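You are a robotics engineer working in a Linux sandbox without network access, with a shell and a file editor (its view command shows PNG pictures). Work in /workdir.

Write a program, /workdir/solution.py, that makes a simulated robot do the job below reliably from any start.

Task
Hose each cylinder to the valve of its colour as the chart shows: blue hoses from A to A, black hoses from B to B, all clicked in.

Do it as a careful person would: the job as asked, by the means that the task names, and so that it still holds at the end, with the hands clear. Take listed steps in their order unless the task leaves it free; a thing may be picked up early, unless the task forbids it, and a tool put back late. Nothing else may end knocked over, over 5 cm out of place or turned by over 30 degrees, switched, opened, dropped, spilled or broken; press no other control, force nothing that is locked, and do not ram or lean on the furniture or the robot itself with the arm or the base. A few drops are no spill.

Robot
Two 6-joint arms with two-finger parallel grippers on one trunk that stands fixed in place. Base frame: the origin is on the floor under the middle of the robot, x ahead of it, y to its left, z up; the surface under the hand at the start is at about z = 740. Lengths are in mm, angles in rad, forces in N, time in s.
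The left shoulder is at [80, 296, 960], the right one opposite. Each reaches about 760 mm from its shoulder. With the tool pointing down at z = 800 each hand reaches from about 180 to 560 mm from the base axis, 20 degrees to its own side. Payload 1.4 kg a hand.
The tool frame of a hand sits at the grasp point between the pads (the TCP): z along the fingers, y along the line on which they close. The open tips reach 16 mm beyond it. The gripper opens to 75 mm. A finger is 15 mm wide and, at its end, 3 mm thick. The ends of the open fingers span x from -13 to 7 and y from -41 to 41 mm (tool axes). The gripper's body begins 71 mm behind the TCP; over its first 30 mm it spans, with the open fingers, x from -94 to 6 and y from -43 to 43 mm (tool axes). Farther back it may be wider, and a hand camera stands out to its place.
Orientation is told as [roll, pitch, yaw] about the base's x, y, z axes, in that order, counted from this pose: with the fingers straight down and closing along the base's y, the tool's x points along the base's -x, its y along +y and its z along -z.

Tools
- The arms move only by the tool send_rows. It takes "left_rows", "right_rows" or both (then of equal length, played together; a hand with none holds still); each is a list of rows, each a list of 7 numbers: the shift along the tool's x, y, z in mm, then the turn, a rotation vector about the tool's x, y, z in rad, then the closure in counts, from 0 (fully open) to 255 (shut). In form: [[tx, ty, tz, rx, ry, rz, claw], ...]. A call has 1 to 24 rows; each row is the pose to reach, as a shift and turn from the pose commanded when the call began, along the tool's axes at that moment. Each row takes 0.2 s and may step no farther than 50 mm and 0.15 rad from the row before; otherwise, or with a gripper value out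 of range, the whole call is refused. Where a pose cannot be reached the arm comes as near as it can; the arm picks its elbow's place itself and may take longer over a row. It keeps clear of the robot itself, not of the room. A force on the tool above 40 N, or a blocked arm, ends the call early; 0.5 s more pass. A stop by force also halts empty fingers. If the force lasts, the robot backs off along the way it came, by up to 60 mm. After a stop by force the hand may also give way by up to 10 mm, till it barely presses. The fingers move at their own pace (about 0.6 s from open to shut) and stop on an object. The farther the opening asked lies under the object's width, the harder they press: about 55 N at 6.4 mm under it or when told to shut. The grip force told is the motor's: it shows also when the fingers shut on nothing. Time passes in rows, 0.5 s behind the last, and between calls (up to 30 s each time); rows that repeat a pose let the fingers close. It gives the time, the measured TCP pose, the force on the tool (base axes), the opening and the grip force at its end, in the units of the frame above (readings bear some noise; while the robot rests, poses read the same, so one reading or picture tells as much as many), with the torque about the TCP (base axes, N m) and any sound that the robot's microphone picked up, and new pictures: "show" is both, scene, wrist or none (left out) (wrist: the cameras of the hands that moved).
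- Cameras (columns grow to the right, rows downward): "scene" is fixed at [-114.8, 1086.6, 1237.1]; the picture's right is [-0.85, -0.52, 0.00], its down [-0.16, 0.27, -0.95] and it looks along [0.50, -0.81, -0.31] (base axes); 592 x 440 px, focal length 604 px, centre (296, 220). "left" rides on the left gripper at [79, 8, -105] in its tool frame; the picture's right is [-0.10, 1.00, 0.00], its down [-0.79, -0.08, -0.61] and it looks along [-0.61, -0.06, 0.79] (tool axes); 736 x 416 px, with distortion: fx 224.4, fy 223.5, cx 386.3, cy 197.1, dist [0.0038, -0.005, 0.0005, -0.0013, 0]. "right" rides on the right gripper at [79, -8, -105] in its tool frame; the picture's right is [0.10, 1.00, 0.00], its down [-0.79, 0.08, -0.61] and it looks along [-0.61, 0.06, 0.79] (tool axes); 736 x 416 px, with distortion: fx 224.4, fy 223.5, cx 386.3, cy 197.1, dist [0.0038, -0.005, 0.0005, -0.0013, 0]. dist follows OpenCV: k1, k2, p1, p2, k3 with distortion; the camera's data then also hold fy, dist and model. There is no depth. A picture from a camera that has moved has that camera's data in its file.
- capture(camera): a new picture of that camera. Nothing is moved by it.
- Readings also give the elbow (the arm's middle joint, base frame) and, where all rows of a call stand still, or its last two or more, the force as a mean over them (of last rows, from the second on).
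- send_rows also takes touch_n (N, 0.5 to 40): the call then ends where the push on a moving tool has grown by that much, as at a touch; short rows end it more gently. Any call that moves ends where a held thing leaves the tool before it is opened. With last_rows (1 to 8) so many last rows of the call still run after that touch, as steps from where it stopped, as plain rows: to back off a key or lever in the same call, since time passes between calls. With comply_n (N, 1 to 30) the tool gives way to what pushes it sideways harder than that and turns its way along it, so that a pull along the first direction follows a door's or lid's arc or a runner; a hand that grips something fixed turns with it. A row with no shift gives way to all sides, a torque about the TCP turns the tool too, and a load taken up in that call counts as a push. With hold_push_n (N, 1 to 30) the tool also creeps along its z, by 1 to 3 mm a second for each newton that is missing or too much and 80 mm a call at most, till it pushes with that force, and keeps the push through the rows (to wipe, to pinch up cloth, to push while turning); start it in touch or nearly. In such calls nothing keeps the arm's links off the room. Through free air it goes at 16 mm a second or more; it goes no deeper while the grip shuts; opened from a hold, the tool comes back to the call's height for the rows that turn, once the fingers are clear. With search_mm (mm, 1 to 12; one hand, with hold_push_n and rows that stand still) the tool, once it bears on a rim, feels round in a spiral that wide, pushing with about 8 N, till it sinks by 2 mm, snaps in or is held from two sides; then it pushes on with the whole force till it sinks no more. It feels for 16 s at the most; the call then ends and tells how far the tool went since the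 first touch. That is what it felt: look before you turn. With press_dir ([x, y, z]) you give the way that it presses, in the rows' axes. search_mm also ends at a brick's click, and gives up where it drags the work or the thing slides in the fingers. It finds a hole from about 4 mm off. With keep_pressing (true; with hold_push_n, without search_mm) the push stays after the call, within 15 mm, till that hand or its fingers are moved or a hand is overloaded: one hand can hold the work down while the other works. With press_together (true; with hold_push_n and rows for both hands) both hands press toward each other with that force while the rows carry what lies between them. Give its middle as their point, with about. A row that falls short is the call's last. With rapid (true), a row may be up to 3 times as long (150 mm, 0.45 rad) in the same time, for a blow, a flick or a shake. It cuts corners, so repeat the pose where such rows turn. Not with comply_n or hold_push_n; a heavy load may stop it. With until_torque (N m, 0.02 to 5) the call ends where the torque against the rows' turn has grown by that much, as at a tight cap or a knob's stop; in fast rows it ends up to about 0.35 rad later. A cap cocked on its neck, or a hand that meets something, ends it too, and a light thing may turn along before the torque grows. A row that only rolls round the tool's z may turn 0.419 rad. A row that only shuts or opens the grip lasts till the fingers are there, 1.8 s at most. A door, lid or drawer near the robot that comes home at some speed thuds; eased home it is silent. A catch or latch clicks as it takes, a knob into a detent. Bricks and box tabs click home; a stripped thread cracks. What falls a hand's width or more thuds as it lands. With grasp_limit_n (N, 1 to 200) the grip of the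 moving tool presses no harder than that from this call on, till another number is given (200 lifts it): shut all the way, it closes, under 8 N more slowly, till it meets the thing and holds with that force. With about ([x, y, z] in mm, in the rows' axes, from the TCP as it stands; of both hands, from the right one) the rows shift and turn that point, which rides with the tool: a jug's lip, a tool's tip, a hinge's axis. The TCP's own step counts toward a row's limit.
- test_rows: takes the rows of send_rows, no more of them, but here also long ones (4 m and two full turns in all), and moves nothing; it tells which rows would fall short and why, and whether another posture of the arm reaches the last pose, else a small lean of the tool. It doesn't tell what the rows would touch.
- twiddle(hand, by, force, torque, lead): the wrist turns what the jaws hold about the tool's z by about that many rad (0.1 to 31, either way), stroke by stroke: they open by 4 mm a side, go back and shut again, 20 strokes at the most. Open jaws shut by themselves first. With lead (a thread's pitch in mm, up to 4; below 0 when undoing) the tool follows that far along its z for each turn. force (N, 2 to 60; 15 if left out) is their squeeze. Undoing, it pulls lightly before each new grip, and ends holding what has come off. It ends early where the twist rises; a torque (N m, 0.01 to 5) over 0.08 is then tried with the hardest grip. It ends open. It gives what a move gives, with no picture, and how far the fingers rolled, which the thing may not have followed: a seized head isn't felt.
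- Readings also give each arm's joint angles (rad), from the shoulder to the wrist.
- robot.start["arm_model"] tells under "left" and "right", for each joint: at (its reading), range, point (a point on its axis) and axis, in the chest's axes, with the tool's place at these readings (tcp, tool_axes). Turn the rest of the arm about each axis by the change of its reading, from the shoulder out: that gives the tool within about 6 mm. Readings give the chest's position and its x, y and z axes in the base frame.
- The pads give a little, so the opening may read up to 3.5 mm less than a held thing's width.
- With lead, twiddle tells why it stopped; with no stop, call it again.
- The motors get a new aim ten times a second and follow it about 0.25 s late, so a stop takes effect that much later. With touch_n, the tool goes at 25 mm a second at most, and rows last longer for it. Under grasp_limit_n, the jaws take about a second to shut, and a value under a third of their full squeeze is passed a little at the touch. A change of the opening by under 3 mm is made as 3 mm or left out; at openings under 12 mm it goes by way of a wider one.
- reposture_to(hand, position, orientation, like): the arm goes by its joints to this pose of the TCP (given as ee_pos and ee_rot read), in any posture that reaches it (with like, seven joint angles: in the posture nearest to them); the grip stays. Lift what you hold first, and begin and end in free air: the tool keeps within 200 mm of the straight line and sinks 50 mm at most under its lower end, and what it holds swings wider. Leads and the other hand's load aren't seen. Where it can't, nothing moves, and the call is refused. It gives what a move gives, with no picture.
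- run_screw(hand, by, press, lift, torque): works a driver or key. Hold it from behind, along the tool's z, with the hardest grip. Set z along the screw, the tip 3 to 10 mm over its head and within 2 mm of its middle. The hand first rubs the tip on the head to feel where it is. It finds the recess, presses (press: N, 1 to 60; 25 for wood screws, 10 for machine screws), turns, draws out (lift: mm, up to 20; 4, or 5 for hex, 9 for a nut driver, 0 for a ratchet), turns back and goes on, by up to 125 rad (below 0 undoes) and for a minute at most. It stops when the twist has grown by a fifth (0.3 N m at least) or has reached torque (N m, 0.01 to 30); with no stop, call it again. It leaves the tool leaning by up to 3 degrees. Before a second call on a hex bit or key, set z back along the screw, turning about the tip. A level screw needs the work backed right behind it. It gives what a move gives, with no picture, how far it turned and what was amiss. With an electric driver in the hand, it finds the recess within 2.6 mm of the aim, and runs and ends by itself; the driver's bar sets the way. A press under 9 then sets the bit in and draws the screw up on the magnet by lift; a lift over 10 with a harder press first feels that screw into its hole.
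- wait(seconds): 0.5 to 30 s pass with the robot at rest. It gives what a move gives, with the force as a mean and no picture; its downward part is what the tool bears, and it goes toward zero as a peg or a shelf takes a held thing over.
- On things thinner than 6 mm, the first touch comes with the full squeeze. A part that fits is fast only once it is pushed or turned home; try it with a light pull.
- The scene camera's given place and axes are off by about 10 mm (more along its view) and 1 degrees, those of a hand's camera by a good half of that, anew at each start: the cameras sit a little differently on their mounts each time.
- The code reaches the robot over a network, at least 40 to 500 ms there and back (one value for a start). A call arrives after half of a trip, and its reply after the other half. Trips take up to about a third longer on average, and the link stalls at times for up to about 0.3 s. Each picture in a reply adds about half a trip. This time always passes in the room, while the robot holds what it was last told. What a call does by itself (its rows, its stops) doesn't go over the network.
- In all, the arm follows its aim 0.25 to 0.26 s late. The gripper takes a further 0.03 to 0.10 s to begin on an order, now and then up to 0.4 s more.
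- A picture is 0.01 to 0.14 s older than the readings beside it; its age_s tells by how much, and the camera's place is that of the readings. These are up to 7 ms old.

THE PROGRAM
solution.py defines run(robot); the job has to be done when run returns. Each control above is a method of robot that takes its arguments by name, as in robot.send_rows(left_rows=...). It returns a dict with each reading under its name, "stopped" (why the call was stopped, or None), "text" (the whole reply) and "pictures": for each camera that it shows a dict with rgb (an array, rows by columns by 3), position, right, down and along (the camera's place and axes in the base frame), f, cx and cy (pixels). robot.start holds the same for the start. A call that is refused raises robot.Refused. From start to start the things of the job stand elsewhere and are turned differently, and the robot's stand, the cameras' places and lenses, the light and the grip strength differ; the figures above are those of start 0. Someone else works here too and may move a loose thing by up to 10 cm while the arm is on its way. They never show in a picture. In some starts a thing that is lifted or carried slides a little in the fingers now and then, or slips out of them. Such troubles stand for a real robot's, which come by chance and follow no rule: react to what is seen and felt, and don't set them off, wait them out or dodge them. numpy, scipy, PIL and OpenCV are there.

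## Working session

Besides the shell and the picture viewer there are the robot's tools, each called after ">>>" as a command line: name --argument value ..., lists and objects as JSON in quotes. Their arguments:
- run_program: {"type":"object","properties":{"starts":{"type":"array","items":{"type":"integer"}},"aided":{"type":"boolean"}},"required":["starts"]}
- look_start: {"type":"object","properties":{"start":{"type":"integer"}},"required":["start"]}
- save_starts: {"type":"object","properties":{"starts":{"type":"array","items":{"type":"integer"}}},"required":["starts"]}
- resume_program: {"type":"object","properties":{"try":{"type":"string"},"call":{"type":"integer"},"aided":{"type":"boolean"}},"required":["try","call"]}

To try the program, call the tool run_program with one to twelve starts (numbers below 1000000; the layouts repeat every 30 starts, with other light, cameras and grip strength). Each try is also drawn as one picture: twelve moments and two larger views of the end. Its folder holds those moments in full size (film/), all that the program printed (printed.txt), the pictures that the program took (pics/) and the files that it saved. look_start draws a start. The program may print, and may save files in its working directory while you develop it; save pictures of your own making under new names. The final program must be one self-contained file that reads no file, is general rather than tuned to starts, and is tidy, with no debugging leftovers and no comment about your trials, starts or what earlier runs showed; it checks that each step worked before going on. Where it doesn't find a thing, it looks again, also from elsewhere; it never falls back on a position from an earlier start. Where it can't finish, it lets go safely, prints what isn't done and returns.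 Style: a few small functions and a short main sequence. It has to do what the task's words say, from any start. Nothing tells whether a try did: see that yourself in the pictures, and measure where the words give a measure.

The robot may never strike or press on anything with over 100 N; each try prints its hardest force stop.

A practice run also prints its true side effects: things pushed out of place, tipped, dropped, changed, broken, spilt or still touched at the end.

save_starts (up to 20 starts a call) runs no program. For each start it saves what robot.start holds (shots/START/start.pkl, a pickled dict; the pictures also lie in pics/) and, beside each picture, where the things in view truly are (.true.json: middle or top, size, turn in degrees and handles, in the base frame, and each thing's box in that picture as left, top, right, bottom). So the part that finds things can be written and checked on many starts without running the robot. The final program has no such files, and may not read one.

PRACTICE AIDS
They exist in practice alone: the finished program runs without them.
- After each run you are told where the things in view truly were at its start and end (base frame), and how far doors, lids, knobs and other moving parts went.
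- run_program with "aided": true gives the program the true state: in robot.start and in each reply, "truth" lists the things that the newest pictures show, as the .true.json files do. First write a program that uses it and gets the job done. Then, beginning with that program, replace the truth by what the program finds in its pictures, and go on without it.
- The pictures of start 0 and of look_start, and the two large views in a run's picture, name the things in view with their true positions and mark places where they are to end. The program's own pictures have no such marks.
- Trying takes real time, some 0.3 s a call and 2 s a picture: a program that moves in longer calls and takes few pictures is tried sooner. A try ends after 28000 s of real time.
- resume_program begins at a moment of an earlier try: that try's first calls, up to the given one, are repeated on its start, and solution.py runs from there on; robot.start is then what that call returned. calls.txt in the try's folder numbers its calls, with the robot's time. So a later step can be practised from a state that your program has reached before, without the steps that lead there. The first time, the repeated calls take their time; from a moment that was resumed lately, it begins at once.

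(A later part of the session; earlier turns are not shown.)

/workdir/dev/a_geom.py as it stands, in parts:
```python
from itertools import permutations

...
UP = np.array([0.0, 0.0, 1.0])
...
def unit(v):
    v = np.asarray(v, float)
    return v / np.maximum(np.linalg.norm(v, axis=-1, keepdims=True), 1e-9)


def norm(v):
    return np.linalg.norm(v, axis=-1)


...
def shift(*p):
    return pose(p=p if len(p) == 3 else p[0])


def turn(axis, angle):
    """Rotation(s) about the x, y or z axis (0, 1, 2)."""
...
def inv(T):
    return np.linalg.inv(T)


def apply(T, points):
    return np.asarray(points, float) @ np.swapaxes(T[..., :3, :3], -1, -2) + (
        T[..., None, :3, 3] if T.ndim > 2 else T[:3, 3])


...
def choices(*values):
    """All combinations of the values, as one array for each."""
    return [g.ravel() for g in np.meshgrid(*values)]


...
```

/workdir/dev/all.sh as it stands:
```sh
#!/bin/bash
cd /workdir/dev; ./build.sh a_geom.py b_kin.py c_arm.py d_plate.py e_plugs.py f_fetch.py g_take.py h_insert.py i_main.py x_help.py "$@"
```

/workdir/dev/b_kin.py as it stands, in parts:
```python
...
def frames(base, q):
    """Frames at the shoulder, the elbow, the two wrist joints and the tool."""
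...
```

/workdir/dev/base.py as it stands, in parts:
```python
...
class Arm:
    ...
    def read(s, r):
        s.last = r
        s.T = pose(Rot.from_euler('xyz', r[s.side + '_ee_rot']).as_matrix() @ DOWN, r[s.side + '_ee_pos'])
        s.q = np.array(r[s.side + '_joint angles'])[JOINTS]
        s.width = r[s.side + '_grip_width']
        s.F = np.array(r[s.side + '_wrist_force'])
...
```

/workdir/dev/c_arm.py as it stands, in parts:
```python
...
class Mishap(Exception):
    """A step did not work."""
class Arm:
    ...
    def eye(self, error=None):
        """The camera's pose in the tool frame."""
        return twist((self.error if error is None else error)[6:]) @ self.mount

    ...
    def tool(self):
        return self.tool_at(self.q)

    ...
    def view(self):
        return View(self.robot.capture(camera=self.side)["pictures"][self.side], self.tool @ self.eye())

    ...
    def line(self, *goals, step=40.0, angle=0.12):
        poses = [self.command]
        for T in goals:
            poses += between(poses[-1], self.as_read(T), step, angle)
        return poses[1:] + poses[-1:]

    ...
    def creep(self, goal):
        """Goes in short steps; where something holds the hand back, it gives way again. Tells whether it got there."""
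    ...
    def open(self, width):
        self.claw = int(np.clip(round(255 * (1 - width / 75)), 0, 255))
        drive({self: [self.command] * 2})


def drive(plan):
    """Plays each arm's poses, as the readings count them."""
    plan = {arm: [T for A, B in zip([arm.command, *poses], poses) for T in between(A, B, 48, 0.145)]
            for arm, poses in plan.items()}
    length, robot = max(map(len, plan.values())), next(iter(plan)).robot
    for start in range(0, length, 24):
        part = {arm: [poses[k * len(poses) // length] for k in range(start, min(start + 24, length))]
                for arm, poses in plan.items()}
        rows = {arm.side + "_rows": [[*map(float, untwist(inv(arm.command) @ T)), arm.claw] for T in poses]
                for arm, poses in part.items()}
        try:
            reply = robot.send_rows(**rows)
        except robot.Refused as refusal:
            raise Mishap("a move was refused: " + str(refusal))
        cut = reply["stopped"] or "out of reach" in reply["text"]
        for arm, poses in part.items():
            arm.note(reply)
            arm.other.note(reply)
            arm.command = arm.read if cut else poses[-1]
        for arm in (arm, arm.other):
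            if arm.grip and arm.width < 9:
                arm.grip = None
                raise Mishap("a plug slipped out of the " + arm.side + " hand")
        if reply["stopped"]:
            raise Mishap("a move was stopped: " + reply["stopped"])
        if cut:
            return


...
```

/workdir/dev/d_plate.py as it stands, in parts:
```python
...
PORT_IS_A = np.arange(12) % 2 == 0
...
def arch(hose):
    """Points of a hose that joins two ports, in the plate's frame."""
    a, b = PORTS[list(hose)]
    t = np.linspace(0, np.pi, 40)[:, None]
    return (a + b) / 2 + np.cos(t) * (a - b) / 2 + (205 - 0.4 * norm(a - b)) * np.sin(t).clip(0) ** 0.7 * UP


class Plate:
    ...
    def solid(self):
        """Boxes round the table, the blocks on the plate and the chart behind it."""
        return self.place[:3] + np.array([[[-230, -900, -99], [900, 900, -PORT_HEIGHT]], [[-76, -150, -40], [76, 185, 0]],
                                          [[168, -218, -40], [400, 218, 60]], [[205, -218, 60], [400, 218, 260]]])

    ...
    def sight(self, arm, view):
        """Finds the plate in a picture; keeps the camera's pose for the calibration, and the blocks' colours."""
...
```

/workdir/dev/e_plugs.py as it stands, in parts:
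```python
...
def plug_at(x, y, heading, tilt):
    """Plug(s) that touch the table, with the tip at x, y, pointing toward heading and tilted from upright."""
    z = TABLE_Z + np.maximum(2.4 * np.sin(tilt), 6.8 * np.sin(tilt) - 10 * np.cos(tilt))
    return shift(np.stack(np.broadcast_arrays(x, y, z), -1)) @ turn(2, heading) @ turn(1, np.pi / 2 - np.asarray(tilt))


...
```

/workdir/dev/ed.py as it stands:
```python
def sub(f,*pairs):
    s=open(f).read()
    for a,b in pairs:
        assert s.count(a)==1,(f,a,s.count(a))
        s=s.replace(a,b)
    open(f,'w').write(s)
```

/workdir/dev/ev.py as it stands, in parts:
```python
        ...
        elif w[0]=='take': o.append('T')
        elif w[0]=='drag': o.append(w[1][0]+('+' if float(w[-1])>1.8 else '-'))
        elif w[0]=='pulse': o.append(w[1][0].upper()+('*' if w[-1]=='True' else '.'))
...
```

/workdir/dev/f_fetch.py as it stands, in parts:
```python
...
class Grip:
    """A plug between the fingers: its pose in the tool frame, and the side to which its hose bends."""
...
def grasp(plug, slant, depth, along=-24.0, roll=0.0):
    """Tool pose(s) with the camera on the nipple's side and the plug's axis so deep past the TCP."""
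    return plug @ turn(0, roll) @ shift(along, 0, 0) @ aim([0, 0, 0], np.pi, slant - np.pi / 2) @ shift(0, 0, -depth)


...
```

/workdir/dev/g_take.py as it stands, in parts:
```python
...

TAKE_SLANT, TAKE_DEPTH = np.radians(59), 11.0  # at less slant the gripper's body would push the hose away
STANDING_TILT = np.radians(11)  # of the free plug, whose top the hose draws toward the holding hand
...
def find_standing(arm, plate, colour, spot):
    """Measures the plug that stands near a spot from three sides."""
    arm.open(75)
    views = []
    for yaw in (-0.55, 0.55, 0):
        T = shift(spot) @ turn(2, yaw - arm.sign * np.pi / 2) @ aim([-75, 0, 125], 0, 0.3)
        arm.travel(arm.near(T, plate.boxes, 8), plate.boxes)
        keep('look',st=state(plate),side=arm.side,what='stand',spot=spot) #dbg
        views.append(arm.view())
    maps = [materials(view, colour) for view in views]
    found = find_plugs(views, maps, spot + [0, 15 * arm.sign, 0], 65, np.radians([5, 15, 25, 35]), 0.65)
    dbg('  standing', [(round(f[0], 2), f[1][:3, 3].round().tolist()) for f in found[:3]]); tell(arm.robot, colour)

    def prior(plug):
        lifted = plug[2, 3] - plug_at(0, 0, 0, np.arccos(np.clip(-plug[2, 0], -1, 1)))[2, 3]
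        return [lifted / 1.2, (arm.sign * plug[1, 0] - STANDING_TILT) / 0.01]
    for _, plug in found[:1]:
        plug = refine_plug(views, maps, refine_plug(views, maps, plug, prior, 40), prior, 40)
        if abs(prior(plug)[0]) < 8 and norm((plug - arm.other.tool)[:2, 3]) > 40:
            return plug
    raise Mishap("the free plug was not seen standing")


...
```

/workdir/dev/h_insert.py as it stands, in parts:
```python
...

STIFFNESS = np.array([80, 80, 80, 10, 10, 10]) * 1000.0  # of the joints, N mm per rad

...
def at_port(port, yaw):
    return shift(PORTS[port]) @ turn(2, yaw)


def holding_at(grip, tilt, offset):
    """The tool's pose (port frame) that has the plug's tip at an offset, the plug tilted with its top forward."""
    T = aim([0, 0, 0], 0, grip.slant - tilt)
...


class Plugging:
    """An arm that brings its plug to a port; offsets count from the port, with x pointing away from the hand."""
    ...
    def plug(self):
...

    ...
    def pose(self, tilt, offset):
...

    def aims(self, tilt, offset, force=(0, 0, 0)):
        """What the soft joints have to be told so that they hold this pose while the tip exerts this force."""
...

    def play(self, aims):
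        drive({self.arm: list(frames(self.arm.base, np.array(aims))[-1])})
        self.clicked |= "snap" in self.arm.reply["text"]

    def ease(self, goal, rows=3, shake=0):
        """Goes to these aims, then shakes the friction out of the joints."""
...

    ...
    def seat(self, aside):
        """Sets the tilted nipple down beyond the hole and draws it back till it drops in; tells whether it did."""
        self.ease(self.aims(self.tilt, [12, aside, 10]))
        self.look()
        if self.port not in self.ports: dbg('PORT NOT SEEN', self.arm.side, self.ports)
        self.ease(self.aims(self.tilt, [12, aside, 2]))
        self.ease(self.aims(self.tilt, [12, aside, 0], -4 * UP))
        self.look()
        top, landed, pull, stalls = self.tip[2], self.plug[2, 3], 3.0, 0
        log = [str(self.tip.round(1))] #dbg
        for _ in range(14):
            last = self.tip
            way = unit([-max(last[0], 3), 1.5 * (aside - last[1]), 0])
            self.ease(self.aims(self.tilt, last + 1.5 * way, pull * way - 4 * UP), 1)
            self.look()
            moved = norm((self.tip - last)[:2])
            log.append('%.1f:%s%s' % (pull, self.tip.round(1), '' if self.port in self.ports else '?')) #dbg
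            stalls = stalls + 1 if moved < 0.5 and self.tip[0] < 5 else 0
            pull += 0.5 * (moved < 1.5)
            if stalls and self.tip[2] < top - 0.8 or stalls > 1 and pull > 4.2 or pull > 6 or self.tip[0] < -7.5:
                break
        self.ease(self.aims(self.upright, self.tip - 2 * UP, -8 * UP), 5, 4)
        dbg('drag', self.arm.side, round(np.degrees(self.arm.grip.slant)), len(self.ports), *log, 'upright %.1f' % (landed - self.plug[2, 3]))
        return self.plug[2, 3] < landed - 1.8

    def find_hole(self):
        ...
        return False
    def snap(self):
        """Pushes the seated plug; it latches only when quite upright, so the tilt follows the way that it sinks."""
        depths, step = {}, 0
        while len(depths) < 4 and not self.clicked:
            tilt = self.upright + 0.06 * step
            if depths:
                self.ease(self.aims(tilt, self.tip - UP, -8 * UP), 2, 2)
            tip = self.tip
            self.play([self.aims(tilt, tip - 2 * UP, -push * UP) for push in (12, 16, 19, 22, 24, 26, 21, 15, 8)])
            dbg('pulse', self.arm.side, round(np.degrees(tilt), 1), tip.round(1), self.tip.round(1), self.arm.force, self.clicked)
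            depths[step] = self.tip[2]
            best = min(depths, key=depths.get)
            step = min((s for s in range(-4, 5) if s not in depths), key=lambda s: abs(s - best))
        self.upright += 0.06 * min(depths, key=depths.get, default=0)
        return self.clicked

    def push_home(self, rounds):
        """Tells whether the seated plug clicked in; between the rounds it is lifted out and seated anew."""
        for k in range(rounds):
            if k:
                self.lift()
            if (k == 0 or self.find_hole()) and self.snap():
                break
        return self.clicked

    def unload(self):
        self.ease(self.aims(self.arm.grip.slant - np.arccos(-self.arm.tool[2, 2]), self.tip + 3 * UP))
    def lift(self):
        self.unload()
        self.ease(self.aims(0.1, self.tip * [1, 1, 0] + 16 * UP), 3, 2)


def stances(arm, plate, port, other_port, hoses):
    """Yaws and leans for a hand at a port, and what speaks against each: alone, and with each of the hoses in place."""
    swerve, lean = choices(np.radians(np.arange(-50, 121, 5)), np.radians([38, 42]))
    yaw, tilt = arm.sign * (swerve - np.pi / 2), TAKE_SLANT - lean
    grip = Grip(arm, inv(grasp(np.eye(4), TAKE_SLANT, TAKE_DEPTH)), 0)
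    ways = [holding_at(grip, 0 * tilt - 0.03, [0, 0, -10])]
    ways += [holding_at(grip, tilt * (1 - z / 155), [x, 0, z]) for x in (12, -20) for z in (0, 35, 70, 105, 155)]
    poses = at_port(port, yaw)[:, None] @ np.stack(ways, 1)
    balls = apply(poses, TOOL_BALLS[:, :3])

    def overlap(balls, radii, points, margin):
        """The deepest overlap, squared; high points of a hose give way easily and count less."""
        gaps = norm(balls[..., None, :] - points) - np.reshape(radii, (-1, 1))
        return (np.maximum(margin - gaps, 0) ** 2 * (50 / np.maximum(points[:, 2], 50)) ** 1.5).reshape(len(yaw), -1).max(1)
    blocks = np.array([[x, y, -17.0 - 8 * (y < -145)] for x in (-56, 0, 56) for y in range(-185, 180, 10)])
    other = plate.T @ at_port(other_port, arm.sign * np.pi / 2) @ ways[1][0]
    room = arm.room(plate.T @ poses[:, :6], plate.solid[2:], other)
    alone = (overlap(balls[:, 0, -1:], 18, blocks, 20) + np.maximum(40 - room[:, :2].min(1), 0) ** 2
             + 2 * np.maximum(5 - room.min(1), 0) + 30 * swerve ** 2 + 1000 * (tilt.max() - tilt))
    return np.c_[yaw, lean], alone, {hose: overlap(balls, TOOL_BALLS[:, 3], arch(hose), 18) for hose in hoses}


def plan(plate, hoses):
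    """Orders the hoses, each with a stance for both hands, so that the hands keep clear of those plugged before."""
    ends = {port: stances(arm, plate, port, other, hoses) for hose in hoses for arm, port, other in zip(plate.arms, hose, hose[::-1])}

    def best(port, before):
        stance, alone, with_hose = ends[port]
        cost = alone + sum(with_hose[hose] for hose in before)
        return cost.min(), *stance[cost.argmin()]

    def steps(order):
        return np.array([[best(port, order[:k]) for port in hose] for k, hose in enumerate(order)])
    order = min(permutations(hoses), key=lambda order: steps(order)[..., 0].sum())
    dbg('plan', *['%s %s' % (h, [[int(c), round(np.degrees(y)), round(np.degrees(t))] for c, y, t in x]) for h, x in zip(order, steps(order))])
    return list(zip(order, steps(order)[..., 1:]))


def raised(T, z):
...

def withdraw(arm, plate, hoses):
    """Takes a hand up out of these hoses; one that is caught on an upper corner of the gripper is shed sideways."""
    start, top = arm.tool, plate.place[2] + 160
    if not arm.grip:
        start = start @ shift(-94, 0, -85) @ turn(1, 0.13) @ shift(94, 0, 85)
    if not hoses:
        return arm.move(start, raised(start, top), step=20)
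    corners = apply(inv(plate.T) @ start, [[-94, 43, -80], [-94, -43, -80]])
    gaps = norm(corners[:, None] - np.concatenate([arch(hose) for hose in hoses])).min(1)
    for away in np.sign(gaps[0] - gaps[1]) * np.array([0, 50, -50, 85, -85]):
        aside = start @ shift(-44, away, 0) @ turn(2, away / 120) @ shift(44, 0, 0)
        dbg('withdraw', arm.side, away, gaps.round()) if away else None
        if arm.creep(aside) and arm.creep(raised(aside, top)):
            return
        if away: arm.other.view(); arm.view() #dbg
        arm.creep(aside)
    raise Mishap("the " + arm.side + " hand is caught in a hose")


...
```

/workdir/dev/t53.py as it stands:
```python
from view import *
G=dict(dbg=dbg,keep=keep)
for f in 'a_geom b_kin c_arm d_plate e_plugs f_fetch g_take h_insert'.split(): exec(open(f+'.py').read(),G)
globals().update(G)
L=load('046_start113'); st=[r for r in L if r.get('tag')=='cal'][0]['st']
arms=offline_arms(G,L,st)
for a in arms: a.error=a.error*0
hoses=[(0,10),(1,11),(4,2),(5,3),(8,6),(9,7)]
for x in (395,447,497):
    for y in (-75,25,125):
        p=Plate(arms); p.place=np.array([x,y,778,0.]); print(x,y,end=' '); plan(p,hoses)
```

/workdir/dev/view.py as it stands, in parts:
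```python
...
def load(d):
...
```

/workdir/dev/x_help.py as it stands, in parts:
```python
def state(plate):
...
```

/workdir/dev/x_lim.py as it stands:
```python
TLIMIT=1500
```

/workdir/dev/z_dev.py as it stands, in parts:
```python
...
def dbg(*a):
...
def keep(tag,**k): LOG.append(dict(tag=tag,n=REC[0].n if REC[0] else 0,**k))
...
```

```bash
cd /workdir/dev; python3 - <<'E'
import re
s=open('h_insert.py').read()
a=s.index('def stances('); b=s.index('def plan(')
s=s[:a]+'''def bending(poses, points):
    """The angle by which a hose has to give way to the gripper at the worst of each row of poses."""
    c = apply(inv(poses), points)[..., None, :]
    inside = np.minimum(c - GRIPPER[:, 0], GRIPPER[:, 1] - c).min(-1).max((1, -1))
    return (np.maximum(inside + 12, 0) / (points[:, 2] + 10)).max(-1)


def stances(arm, plate, port, other_port, hoses):
    """Yaws and leans for a hand at a port, and what speaks against each: alone, and with each of the hoses in place."""
    swerve, lean = choices(np.radians(np.arange(-50, 121, 5)), np.radians([38, 42]))
    yaw, tilt = arm.sign * (swerve - np.pi / 2), TAKE_SLANT - lean
    grip = Grip(arm, inv(grasp(np.eye(4), TAKE_SLANT, TAKE_DEPTH)), 0)
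    ways = [holding_at(grip, 0 * tilt, [0, 0, -10]), holding_at(grip, tilt, [12, 0, 0])]
    ways += [holding_at(grip, tilt * (1 - z / 155), [0, 0, z]) for z in range(0, 156, 22)]
    poses = at_port(port, yaw)[:, None] @ np.stack(ways, 1)
    other = plate.T @ at_port(other_port, arm.sign * np.pi / 2) @ ways[1][0]
    room = arm.room(plate.T @ poses, plate.solid[2:], other)
    camera = apply(poses[:, 0], [[90, 0, -116]])
    over_block = (abs(camera[..., :2] - BLOCKS[:, :2]) < BLOCKS[:, 2:] + 16).all(-1).any(-1)
    alone = (500 * over_block + np.maximum(25 - room[:, :3].min(1), 0) ** 2 + 2 * np.maximum(5 - room.min(1), 0)
             + 10 * swerve ** 2 + 500 * (tilt.max() - tilt))
    return np.c_[yaw, lean], alone, {hose: 1000 * bending(poses, arch(hose)[1:-1]) ** 2 for hose in hoses}


'''+s[b:]
s=s.replace('''STIFFNESS =''','''GRIPPER = np.array([[[-94, -43, -190], [6, 43, -58]], [[-45, -18, -58], [7, 18, 16]], [[6, -15, -135], [105, 15, -100]]])
BLOCKS = np.array([[x, 20, 16, 165] for x in (-56, 0, 56)])  # middles and half sizes of the rows on the plate
STIFFNESS =''')
s=s.replace("steps(order)[..., 0].sum())","(steps(order)[..., 0] ** 2).sum())")
open('h_insert.py','w').write(s)
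E
python3 t54.py 447 25; python3 t53.py | sed 's/np.float64//g; s/, /,/g'; python3 - <<'E'
import json
for t in json.load(open('/workdir/shots/0/pics/000_scene.true.json')) if 0 else []: print(t)
import pickle
L=pickle.load(open('/workdir/runs/046_start113/log.pkl','rb'))
seen={}
for r in L:
    for t in r.get('truth') or []:
        if 'hose' not in t['name']: seen.setdefault((t['name'],tuple(t['centre'])),t)
for k,t in list(seen.items())[:40]:
    if 'port' not in t['name'] : print({a:b for a,b in t.items() if a!='box'})
E
```

```text
swerve     -50  -40  -30  -20  -10    0   10   20   30   40   50   60   70   80   90  100  110  120
port 10    9999 9999 9999  727    0    0    0    1  502  504  507  510   14   19   24   30  819 3029
  (1, 11)    9    5   13   63  132  169  202  192  143  110   96   95  108  119  136  166  188  177
   (4, 2)    0    0    0    0    0    0    0    0    0    0    0    0   20   64  116  161  149  116
   (5, 3)    0    0    0    0    0    0    0    0    1   38  679  148  161  154  133  136  160  179
   (8, 6)    3    3    4    7   11   10    5    0    4   14   24   36   48   70   80   93   99   99
   (9, 7)   41   42   49   46   52   48   49  114  178  188  123  126  131  131  122  120  117  117
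port 1    9999 6705 1160    1    0    0    0    1    2    4    7   10   14   19   24   30   36   43
  (0, 10)  121  116  107   98  121  116  111   64   54   45   35   34   25   18   14   16   17   18
   (4, 2)  163  162  138   78   30   33   35   34   34   35   35   35   28   30   33   35   36   37
   (5, 3)   15    8    2    0    2    0    0    0    0    3    2   10   56   66   64   73   32    0
   (8, 6)   39    0    0    0    0    0    0    0    0    0    0    0    0    0    0    0    0    0
port 2    5182  968  502    1    0    0    0    1    2    4    8   10   14   19   24   30   36   67
  (1, 11)  748   58    6    9   12   13   11    9    9    6    3    2    1    3    4    6   10   13
   (5, 3)  131  131  119  137  197  196  153   75   46   46   45   47   39   37   31   26   26   32
   (8, 6)   17    6    2    0    0    0    0    0    0    0    0    3   47   35   32   36   38    2
   (9, 7)  193  166  117   78   28    0    0    0    0    0    0    0    0    0    0    0    0    0
port 5    9999 7550 1964   43    0    0    0    1    2    4    7   10   14   19   24   30   36  297
  (0, 10)   62   62   66   72   79   79   81   91  124  143  139  139  131  132  126  125  119  118
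  (1, 11)    7    7    9    4    1    0    0    1    5   12   24   29   41  102   94   96   66   68
   (4, 2)   66   65   71   85   96  103  118  115  133  131  138  132  136  123  126  129  125  125
   (8, 6)  163  162  138   78   30   33   35   34   34   35   35   35   28   30   33   35   36   37
   (9, 7)   15    8    2    0    2    0    0    0    0    3    2   10   56   66   64   73   32    0
port 6    9999 7330  666    1    0    0    0    1  502    4    8   10   14   19   24   30   36   43
  (0, 10)   28   18   13   17   13    7    4    6    4    7    9   13   50   59   56   64   40   15
  (1, 11)  111  164  204  163  107  114   99   89   83   76   70   65   71   78   86   93   99  104
   (4, 2)    3    3    4    7   11   10    5    0    4   14   24   36   48   70   80   93   99   99
   (5, 3)   41   42   49   46   52   48   49  114  178  188  123  126  131  131  122  120  117  117
   (9, 7)  131  131  119  137  197  196  153   75   46   46   45   47   39   37   31   26   26   32
port 9    9999 9999 9438  838   29    0    0    1    2  504  507  510   14   19   24   30   36  582
  (0, 10)    4    8   11   13   13   10    7    4    1    0   43  110  158  163  122   86   66   68
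  (1, 11)    0    0    0    0    0    0    0    0    0    0    0    0   13   57  103  122  160  173
   (4, 2)    0    0    0    0    0    0   25   75  112  160  199  201  151  110   74   71  103  161
   (5, 3)    0    0    0    0    0    0    0    0    0    2   10   26   51   86  122  156  188  201
   (8, 6)   66   65   71   85   96  103  118  115  133  131  138  132  136  123  126  129  125  125
395 -75 plan (9,7) [[0,-90,38],[0,90,38]] (8,6) [[4,-55,38],[44,65,38]] (5,3) [[32,-100,38],[0,90,38]] (0,10) [[0,-90,38],[55,80,38]] (1,11) [[53,-50,38],[0,95,38]] (4,2) [[20,-55,38],[54,55,38]]
395 25 plan (9,7) [[0,-90,38],[0,90,38]] (8,6) [[4,-55,38],[44,65,38]] (5,3) [[32,-100,38],[0,90,38]] (0,10) [[0,-90,38],[55,80,38]] (1,11) [[57,-60,38],[0,95,38]] (4,2) [[20,-55,38],[54,55,38]]
395 125 plan (9,7) [[0,-90,38],[0,90,38]] (8,6) [[4,-55,38],[44,65,38]] (5,3) [[33,-90,38],[0,90,38]] (0,10) [[0,-85,38],[55,80,38]] (1,11) [[57,-60,38],[0,95,38]] (4,2) [[20,-55,38],[54,55,38]]
447 -75 plan (9,7) [[0,-90,38],[0,90,38]] (8,6) [[4,-55,38],[44,65,38]] (5,3) [[32,-100,38],[0,90,38]] (0,10) [[0,-90,38],[55,80,38]] (1,11) [[45,-40,38],[0,90,38]] (4,2) [[20,-55,38],[54,55,38]]
447 25 plan (9,7) [[0,-90,38],[0,90,38]] (8,6) [[4,-55,38],[44,65,38]] (5,3) [[32,-100,38],[0,90,38]] (0,10) [[0,-90,38],[55,80,38]] (1,11) [[45,-40,38],[0,95,38]] (4,2) [[20,-55,38],[54,55,38]]
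447 125 plan (9,7) [[0,-90,38],[0,90,38]] (8,6) [[4,-55,38],[44,65,38]] (5,3) [[33,-90,38],[0,90,38]] (0,10) [[0,-85,38],[55,80,38]] (1,11) [[45,-40,38],[0,95,38]] (4,2) [[20,-55,38],[54,55,38]]
497 -75 plan (9,7) [[0,-85,38],[0,90,38]] (8,6) [[4,-55,38],[44,65,38]] (5,3) [[32,-100,38],[0,90,38]] (0,10) [[0,-90,38],[55,80,38]] (1,11) [[45,-40,38],[1,75,38]] (4,2) [[20,-55,38],[54,55,38]]
497 25 plan (9,7) [[0,-90,38],[0,90,38]] (8,6) [[4,-55,38],[44,65,38]] (5,3) [[32,-100,38],[0,90,38]] (0,10) [[0,-90,38],[55,80,38]] (1,11) [[45,-40,38],[0,90,38]] (4,2) [[20,-55,38],[54,55,38]]
497 125 plan (0,10) [[0,-85,38],[49,20,42]] (9,7) [[4,-60,38],[0,90,38]] (8,6) [[4,-55,38],[50,65,38]] (1,11) [[38,-10,38],[1,75,38]] (5,3) [[113,-90,38],[0,90,38]] (4,2) [[20,-55,38],[54,55,38]]
```

```bash
cd /workdir/dev; cat > t55.py <<'E'
# standing estimate minus truth (along the taker's heading), and the plate's offset, vs seated offset
import pickle,sys,glob,re,numpy as np
np.set_printoptions(precision=1,suppress=True)
A=[]
for d in sorted(glob.glob('/workdir/runs/%s_*'%sys.argv[1])):
    L=pickle.load(open(d+'/log.pkl','rb'))
    truth={r['n']:r['truth'] for r in L if r.get('truth')}
    place=[r for r in L if r.get('tag')=='cal'][0]['st']['place']
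    names={t['name'] for T in truth.values() for t in T}
    pl=[t for T in truth.values() for t in T if 'plate' in t['name'] or 'board' in t['name']]
    last=None; nh=0
    for l in open(d+'/notes.txt'):
        m=re.match(r'\[(\d+) \d+s\] (.*)',l)
        if not m: continue
        w=m[2].replace('[',' ').replace(']',' ').split(); n=int(m[1])
        if w[0]=='DONE': nh+=1
        if w[0]=='take':
            tip=np.array(w[2:5],float); ax=np.array(w[6:9],float); c=tip-19*ax
            k=max(k for k in truth if k<n)
            t=min((t for t in truth[k] if 'plug' in t['name']),key=lambda t:np.linalg.norm(t['centre']-c))
            last=(w[1],c-t['centre'],t['tilt'],np.degrees(np.arccos(-ax[2])),t['centre'][2])
        if w[0]=='pulse' and last and w[1]==last[0]:
            s=-1 if w[1]=='left' else 1
            e=last[1]-[0,0,0]
            if nh<3: print(d.split('start')[1],n,w[1][0],'est-true',e,'fwd %.1f'%(s*e[1]),'plate',(place[:2]).round(),'tilt',last[2],round(last[3]),'z',last[4],'seat',w[3],w[5])
            last=None
print(names)
E
python3 t55.py 046
```

```text
102 683 l est-true [-12.    2.6   6.2] fwd -2.6 plate [489. 130.] tilt 15 15 z 758.0 seat -3.3 -4.3
102 993 r est-true [-11.7  -0.3  -1.5] fwd -0.3 plate [489. 130.] tilt 18 17 z 758.0 seat -11.1 -1.6
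105 119 l est-true [-7.4  3.6  4.3] fwd -3.6 plate [494. -18.] tilt 13 13 z 758.0 seat -3.4 -6.3
105 193 r est-true [-8.7  0.4  1.9] fwd 0.4 plate [494. -18.] tilt 14 14 z 758.0 seat -2.3 -6.
105 353 l est-true [-6.2  9.7  5.2] fwd -9.7 plate [494. -18.] tilt 15 16 z 758.0 seat -8.6 -4.8
109 122 l est-true [-4.3  2.2  3.9] fwd -2.2 plate [498. -23.] tilt 16 16 z 758.0 seat -2. -5.5
109 199 r est-true [-4.4  0.6  2.7] fwd 0.6 plate [498. -23.] tilt 15 15 z 758.0 seat -1.3 -5.8
109 308 l est-true [-4.7  3.   3.3] fwd -3.0 plate [498. -23.] tilt 13 12 z 758.0 seat -4. -5.4
113 122 l est-true [-16.2   4.4   2.7] fwd -4.4 plate [485. -73.] tilt 15 14 z 758.0 seat -2.4 -5.8
113 204 r est-true [-16.4  -0.    3.8] fwd -0.0 plate [485. -73.] tilt 15 16 z 758.0 seat -1.6 -7.
113 319 l est-true [-17.8   4.5   1.5] fwd -4.5 plate [485. -73.] tilt 12 13 z 758.0 seat -2.4 -4.9
68 120 l est-true [-9.2  1.1  5.7] fwd -1.1 plate [391.  69.] tilt 13 16 z 758.0 seat -8.4 -4.2
68 219 r est-true [-9.6 -6.4  0.3] fwd -6.4 plate [391.  69.] tilt 15 17 z 758.0 seat -0.1 -6.2
71 153 l est-true [-12.7  12.4   5.8] fwd -12.4 plate [387. -13.] tilt 14 15 z 758.0 seat -8.7 -3.7
71 234 r est-true [-16.4   5.8   6.4] fwd 5.8 plate [387. -13.] tilt 13 14 z 758.0 seat -3. -6.
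71 357 l est-true [-140.2  130.5  -23.9] fwd -130.5 plate [387. -13.] tilt 1 11 z 787.0 seat -3. -2.6
74 120 l est-true [ -2.2 213.3  17.2] fwd -213.3 plate [395. -21.] tilt 90 12 z 746.0 seat -0.9 -1.6
74 353 l est-true [-5.5  5.7  3.9] fwd -5.7 plate [395. -21.] tilt 16 16 z 758.0 seat 1.4 -1.
74 471 l est-true [-5.1  7.6  4.7] fwd -7.6 plate [395. -21.] tilt 15 16 z 758.0 seat -6.9 -4.5
74 599 r est-true [-6.2  3.4  0.7] fwd 3.4 plate [395. -21.] tilt 14 14 z 758.0 seat -2.6 -2.
74 779 l est-true [-5.6  5.4  5.5] fwd -5.4 plate [395. -21.] tilt 16 15 z 758.0 seat -5.5 -2.4
81 478 r est-true [  6.4 -16.1   1.1] fwd -16.1 plate [512. 103.] tilt 13 15 z 758.0 seat -2.1 -6.8
81 680 l est-true [  7.  -11.5   2. ] fwd 11.5 plate [512. 103.] tilt 12 16 z 758.0 seat -6.9 -5.8
92 117 l est-true [-1.5  6.7  5. ] fwd -6.7 plate [398. -19.] tilt 14 13 z 758.0 seat -6.3 -1.5
92 229 l est-true [-2.9  7.9  3.6] fwd -7.9 plate [398. -19.] tilt 15 16 z 758.0 seat -5.3 -3.7
92 315 r est-true [-4.6  0.6  3.4] fwd 0.6 plate [398. -19.] tilt 13 14 z 758.0 seat -3.4 -5.3
92 422 l est-true [-125.1  128.6  -26.3] fwd -128.6 plate [398. -19.] tilt 3 15 z 788.0 seat 4.3 -0.3
95 401 l est-true [-12.8   1.8   1.8] fwd -1.8 plate [488.  76.] tilt 13 15 z 758.0 seat -3. -4.2
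95 487 r est-true [-12.9  -2.8   0.6] fwd -2.8 plate [488.  76.] tilt 14 16 z 758.0 seat -1.8 -5.8
95 638 l est-true [-140.7   32.3  -25.6] fwd -32.3 plate [488.  76.] tilt 3 14 z 788.0 seat -4.1 -4.6
96 125 l est-true [ 7.6 -3.5  3.9] fwd 3.5 plate [460.  17.] tilt 16 15 z 758.0 seat -4.3 -5.1
96 208 r est-true [ 6.  -6.9  2.8] fwd -6.9 plate [460.  17.] tilt 15 16 z 758.0 seat -3.6 -6.2
96 326 l est-true [ 7.4 -1.9  3.8] fwd 1.9 plate [460.  17.] tilt 15 14 z 758.0 seat -5.7 -3.7
99 149 l est-true [-2.3 10.4  4.4] fwd -10.4 plate [498. -18.] tilt 13 15 z 758.0 seat -7.4 -4.3
99 234 r est-true [-2.4  0.5  1.2] fwd 0.5 plate [498. -18.] tilt 13 15 z 758.0 seat -2.6 -5.6
99 344 l est-true [-2.9  6.4  2.5] fwd -6.4 plate [498. -18.] tilt 14 15 z 758.0 seat -4.7 -5.7
{'blue hose plug', 'black hose plug', 'blue air hose', 'black air hose'}
```

```bash
cd /workdir/dev; grep -h pulse ../runs/046_start{68,99,113}/notes.txt | cut -c1-150 | head -24; python3 - <<'E'
import pickle,numpy as np
for s,n in (('68',331),('99',470),('102',685),('74',513),('99',640),('105',917)):
    L=pickle.load(open('/workdir/runs/046_start%s/log.pkl'%s,'rb'))
    for r in L:
        if r.get('call')=='send_rows' and r['n'] in(n-1,n):
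            k=list(r['kw'])[0]; side=k.split('_')[0]; R=np.array(r['kw'][k])
            print(s,r['n'],side,len(R),r[side+'_wrist_force'],r[side+'_ee_pos'],'shift',np.round(np.linalg.norm(R[:,:3],axis=1)).tolist(),'rot',np.round(np.linalg.norm(R[:,3:6],axis=1).max(),2), r[side+'_joint angles'] if r['n']==n else '')
E
```

```text
[120 191s] pulse left 1.4 [-8.4  0.1 -4.2] [-8.   0.1 -9.9] [ 0.8 -1.4  5.4] True
[122 195s] pulse right 1.4 [ 4.4 -0.  -3.5] [ 4.5  0.2 -8.6] [2.1 3.  4.6] True
[219 340s] pulse right 1.4 [-0.1 -1.1 -6.2] [  0.4  -0.3 -12.3] [-1.6  1.2  5.6] True
[221 344s] pulse left 1.4 [ 4.9 -1.9 -4.2] [  4.4  -1.7 -10. ] [ 2.  -1.2  5.6] True
[149 240s] pulse left 1.4 [-7.4  0.9 -4.3] [ -7.   -0.1 -10.7] [ 1.8 -0.4  5.5] True
[151 244s] pulse right 1.4 [ 1.4 -0.3 -4.5] [ 2.6 -0.4 -9.8] [ 2.2 -0.2  6.2] True
[234 371s] pulse right 1.4 [-2.6 -0.2 -5.6] [ -2.4   0.6 -11.2] [-2.  -0.5  8.5] True
[236 375s] pulse left 1.4 [ 3.9 -1.7 -5. ] [  4.7  -2.  -10.1] [2.8 0.  5.8] True
[344 529s] pulse left 1.4 [-4.7 -2.7 -5.7] [ -6.2  -2.5 -11.3] [ 1.9 -0.9  7. ] True
[346 533s] pulse right 1.4 [ 6.1 -1.1 -4.3] [ 6.1 -1.3 -9.5] [0.8 3.  5.9] True
[443 669s] pulse right 1.4 [-8.6  0.7 -0.4] [-7.   1.6 -0.9] [-0.8 -0.7 10.4] False
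[445 674s] pulse right -2.0 [-7.9  1.2 -0.7] [-7.7  1.2 -0.7] [-3.7  0.8  8.3] False
[447 678s] pulse right 4.9 [-5.6  2.4 -0.6] [-5.2  2.3 -0.4] [-1.9 -0.7  8.1] False
[449 682s] pulse right -5.4 [-7.4  1.1 -1. ] [-7.6  1.2 -1.2] [-4.2  1.4  8.7] False
[468 704s] pulse right -5.4 [-3.1  0.7 -3.8] [ -3.    0.9 -10.1] [-2.8  2.6  8.1] True
[609 928s] pulse left 1.4 [ 9.6  4.  -0.6] [ 9.7  5.2 -0.6] [-0.5  0.1  9.3] False
[611 932s] pulse left -2.0 [ 9.   5.  -1.3] [ 9.8  3.7 -1.4] [-1.7  1.8 11.4] False
[613 937s] pulse left -5.4 [ 9.7  5.2 -1.3] [ 9.6  3.5 -1.9] [-4.6  3.1 13. ] False
[615 942s] pulse left -8.9 [10.   5.  -1.6] [10.   5.5 -1.9] [-1.9 -0.1 11.1] False
[638 972s] pulse left -8.9 [10.8  1.  -4.6] [10.7  1.  -6.2] [-5.2  3.1 13.2] False
[122 191s] pulse left 1.4 [-2.4 -0.7 -5.8] [ -2.6  -1.2 -11.4] [-2.  -0.6  6.5] True
[124 195s] pulse right 1.4 [ 3.1  1.8 -4.5] [  3.8   1.6 -10.1] [ 2.3 -1.1  4.4] True
[204 320s] pulse right 1.4 [-1.6  1.7 -7. ] [ -1.8   2.4 -12.5] [-3.1  1.6  5. ] True
[206 324s] pulse left 1.4 [ 4.6  0.3 -4.9] [ 5.1 -0.6 -9.8] [ 1.5 -0.7  5.4] True
68 330 right 12 [1.4, 1.3, 7.5] [453.0, -47.7, 807.5] shift [4.0, 8.0, 11.0, 14.0, 17.0, 19.0, 22.0, 33.0, 13.0, 28.0, 18.0, 22.0] rot 0.34 
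68 331 left 9 [-0.2, 0.1, 1.3] [340.8, 150.5, 801.9] shift [19.0, 38.0, 53.0, 67.0, 77.0, 86.0, 62.0, 34.0, 3.0] rot 0.34 [0.183, 0.25, 0.0, 2.649, -0.387, 0.784, -0.791]
99 469 right 4 [5.8, 0.2, -1.1] [504.5, -55.1, 798.3] shift [15.0, 31.0, 46.0, 46.0] rot 0.11 
99 470 left 9 [1.5, 1.3, 2.0] [557.6, 107.8, 806.9] shift [28.0, 52.0, 70.0, 87.0, 99.0, 110.0, 81.0, 46.0, 4.0] rot 0.32 [0.148, 1.042, 0.0, 1.131, 0.735, 0.574, -1.332]
102 684 left 4 [-2.3, -1.7, 0.9] [497.9, 207.5, 804.9] shift [13.0, 26.0, 39.0, 39.0] rot 0.12 
102 685 right 9 [0.7, -0.3, 1.4] [442.5, -0.6, 801.7] shift [29.0, 53.0, 72.0, 90.0, 102.0, 114.0, 84.0, 47.0, 6.0] rot 0.37 [0.447, 0.731, 0.0, 1.789, 0.058, 0.703, -0.871]
74 512 right 15 [0.5, 0.7, -0.9] [302.0, -185.9, 773.1] shift [7.0, 13.0, 18.0, 23.0, 28.0, 32.0, 36.0, 39.0, 42.0, 45.0, 46.0, 45.0, 45.0, 45.0, 45.0] rot 0.46 
74 513 right 9 [-0.7, -0.2, 2.5] [299.8, -192.7, 765.1] shift [40.0, 52.0, 61.0, 70.0, 76.0, 82.0, 67.0, 49.0, 28.0] rot 0.26 [-0.028, 0.483, 0.0, 2.445, 0.312, 0.588, -1.649]
99 639 left 5 [-1.6, 0.0, 10.9] [436.4, 45.6, 798.0] shift [2.0, 4.0, 15.0, 3.0, 4.0] rot 0.06 
99 640 left 12 [0.5, 0.3, 0.9] [438.8, 41.8, 804.3] shift [38.0, 75.0, 102.0, 129.0, 147.0, 165.0, 143.0, 120.0, 93.0, 65.0, 33.0, 1.0] rot 0.56 [0.534, 0.677, 0.0, 2.463, -1.248, 1.372, -0.084]
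105 916 right 9 [-0.1, -0.2, 8.3] [423.8, -56.6, 802.9] shift [3.0, 5.0, 6.0, 8.0, 9.0, 9.0, 20.0, 7.0, 9.0] rot 0.17 
105 917 right 12 [-0.3, -0.4, 1.2] [423.3, -55.3, 805.6] shift [37.0, 74.0, 101.0, 129.0, 147.0, 164.0, 142.0, 120.0, 92.0, 65.0, 32.0, 1.0] rot 0.57 [0.529, 0.686, 0.0, 2.56, -1.393, 1.398, -0.003]
```

```bash
cd /workdir/dev; tail -n 6 ../runs/046_start{68,96,109}/printed.txt | cut -c1-300; python3 - <<'E'
from ed import sub
sub('g_take.py',('np.radians(59), 11.0','np.radians(59), 10.0'),
('''    def prior(plug):
        lifted = plug[2, 3] - plug_at(0, 0, 0, np.arccos(np.clip(-plug[2, 0], -1, 1)))[2, 3]
        return [lifted / 1.2, (arm.sign * plug[1, 0] - STANDING_TILT) / 0.01]
''','''    def lifted(plug):
        return plug[2, 3] - plug_at(0, 0, 0, np.arccos(np.clip(-plug[2, 0], -1, 1)))[2, 3]

    def prior(plug):
        return [lifted(plug) / 1.2, (arm.sign * plug[1, 0] - STANDING_TILT) / 0.01]
'''),
('''        if abs(prior(plug)[0]) < 8 and norm((plug - arm.other.tool)[:2, 3]) > 40:
            return plug
''','''        sight = plug[:3, 3] - views[-1].T[:3, 3]
        dbg('  lifted', lifted(plug))
        if abs(lifted(plug)) < 9 and norm((plug - arm.other.tool)[:2, 3]) > 40:
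            return shift(-sight / sight[2] * lifted(plug)) @ plug
'''))
s=open('h_insert.py').read()
a=s.index('def withdraw(')
s=s[:a]+'''def withdraw(arm, plate):
    """Takes a hand out of the hoses. It tips forward about its upper edge, so that a hose over that edge slides off."""
    edge, lean = arm.tool @ shift(-94, 0, -85), np.arccos(-arm.tool[2, 2])
    back = -unit(edge[:3, 2] * [1, 1, 0])
    tipped = [edge @ turn(1, pitch) @ shift(94, 0, 85) for pitch in (lean / 2, lean, lean + 0.5)]
    arm.creep(tipped[0])
    for T, aside in ((tipped[1], 0), (tipped[2], 0), (tipped[2], 50), (tipped[2], -50)):
        away = shift(45 * back + 25 * UP) @ T @ shift(0, aside, 0)
        if arm.creep(T) and arm.creep(away) and arm.creep(shift(20 * back) @ raised(away, plate.place[2] + 185)):
            return
        dbg('withdraw', arm.side, aside)
        arm.other.view(); arm.view() #dbg
    raise Mishap("the " + arm.side + " hand is caught in a hose")


def plug_in(plate, hose, stances):
    """Brings both held plugs to their ports; none is pushed home before both sit in their holes."""
    ends = [Plugging(arm, plate, port, *stance) for arm, port, stance in zip(plate.arms, hose, stances)]
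    first, second = sorted(ends, key=lambda end: end.arm.grip.plug[2, 3])
    height = 170 if plate.hoses else 50
    front = [shift(0, end.arm.sign * 15, 0) @ raised(end.arm.tool, plate.place[2] + height + 20) for end in ends]
    for poses in front, [end.pose(0, [0, 0, height]) for end in ends], [end.pose(end.tilt, [8, 0, 14]) for end in ends]:
        drive({end.arm: end.arm.line(T, step=25, angle=0.08) for end, T in zip(ends, poses)})
    keep('over', st=state(plate)) #dbg
    failed = (next((end for end in (first, second) if not end.find_hole()), None)
              or next((end for end in (first, second) if not end.push_home(3)), None))
    if failed:
        for end in ends:
            end.lift()
    else:
        plate.hoses.append(hose)
    for end in [failed] if failed else ends:
        end.arm.grip = None
        end.arm.open(28)
    keep('open', st=state(plate)) #dbg
    for arm in sorted(plate.arms[::1 if PORT_IS_A[hose[0]] else -1], key=lambda arm: bool(arm.grip)):
        withdraw(arm, plate)
    if failed:
        raise Mishap("a plug did not go into its port")
    return True
'''
open('h_insert.py','w').write(s)
sub('h_insert.py',
('''        drive({self.arm: list(frames(self.arm.base, np.array(aims))[-1])})
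        self.clicked |= "snap" in self.arm.reply["text"]
''','''        drive({self.arm: list(frames(self.arm.base, np.array(aims))[-1])}, pressing=True)
        text = self.arm.reply["text"]
        self.clicked = (self.clicked or "snap" in text) and not re.search(r"\\bpop\\b", text)
'''),
('''            self.play([self.aims(tilt, tip - 2 * UP, -push * UP) for push in (12, 16, 19, 22, 24, 26, 21, 15, 8)])
            dbg('pulse', self.arm.side, round(np.degrees(tilt), 1), tip.round(1), self.tip.round(1), self.arm.force, self.clicked)
''','''            log = [] #dbg
            for push in (12, 15, 18, 21, 24):
                self.play([self.aims(tilt, tip - 2 * UP, -push * UP)])
                log.append('%d:%.0f/%.1f' % (push, self.arm.force[2], self.tip[2])) #dbg
                if self.clicked or self.arm.reply["stopped"]:
                    break
            self.ease(self.aims(tilt, self.tip - UP, -8 * UP))
            dbg('pulse', self.arm.side, round(np.degrees(tilt), 1), tip.round(1), *log, self.clicked)
'''),
('''            if (k == 0 or self.find_hole()) and self.snap():
                break
        return self.clicked
''','''            if (k == 0 or self.find_hole()) and self.snap():
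                self.unload()
                break
        return self.clicked
'''),
('''        self.unload()
        self.ease(self.aims(0.1,''','''        self.unload()
        for pull in range(6, 22, 2):
            if self.clicked:
                self.play([self.aims(self.upright, self.tip, pull * UP)])
        self.ease(self.aims(0.1,'''),
('landed - 1.8','landed - 2.3'))
sub('c_arm.py',('def drive(plan):','def drive(plan, pressing=False):'),('if reply["stopped"]:\n','if reply["stopped"] and not pressing:\n'))
sub('a_geom.py',('from itertools','import re\nfrom itertools'))
sub('ev.py',("float(w[-1])>1.8","float(w[-1])>2.3"))
E
grep -h "heard" ../runs/046_start*/notes.txt | sed 's/.*>> //' | cut -c1-40 | sort | uniq -c; sed -i 's/ \/ pulse \/{.*next}//' n.sh; cat n.sh; echo "TLIMIT=1350" > x_lim.py; ./all.sh x_lim.py
```

```text
==> ../runs/046_start68/printed.txt <==
TimeoutError

==> ../runs/046_start96/printed.txt <==
TimeoutError

==> ../runs/046_start109/printed.txt <==
TimeoutError
      3 heard: pop
      1 heard: pop | stopped in row 2 (left hand
      1 heard: pop, pop
     77 heard: snap
      1 heard: snap | stopped in row 12 (right h
      1 heard: snap | stopped in row 6 (left han
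      1 heard: snap | stopped in row 6 (right ha
      1 heard: snap | stopped in row 7 (left han
      1 heard: thud | stopped in row 11 (right h
#!/bin/bash
# n.sh RUN_startS [from to] : compact notes
grep -v '  plug \[\|   T \|colours\|plan \|STEP\|heard' /workdir/runs/$1/notes.txt | awk -v a=${2:-0} -v b=${3:-99999} '{n=substr($1,2)+0} n>=a && n<=b' | sed -E 's/ +/ /g; s/\[ /[/g; s/\.\]/]/g; s/\. / /g' | awk '/ drag /{n=split($0,p,"]"); s=p[1] "]" p[2] "]"; if(n>5) s=s " .." (n-5) ".."; for(i=(n>5?n-2:3);i<n;i++) s=s p[i] "]"; print s p[n]; next} {print}' | cut -c1-${W:-170}
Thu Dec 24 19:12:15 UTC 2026
```

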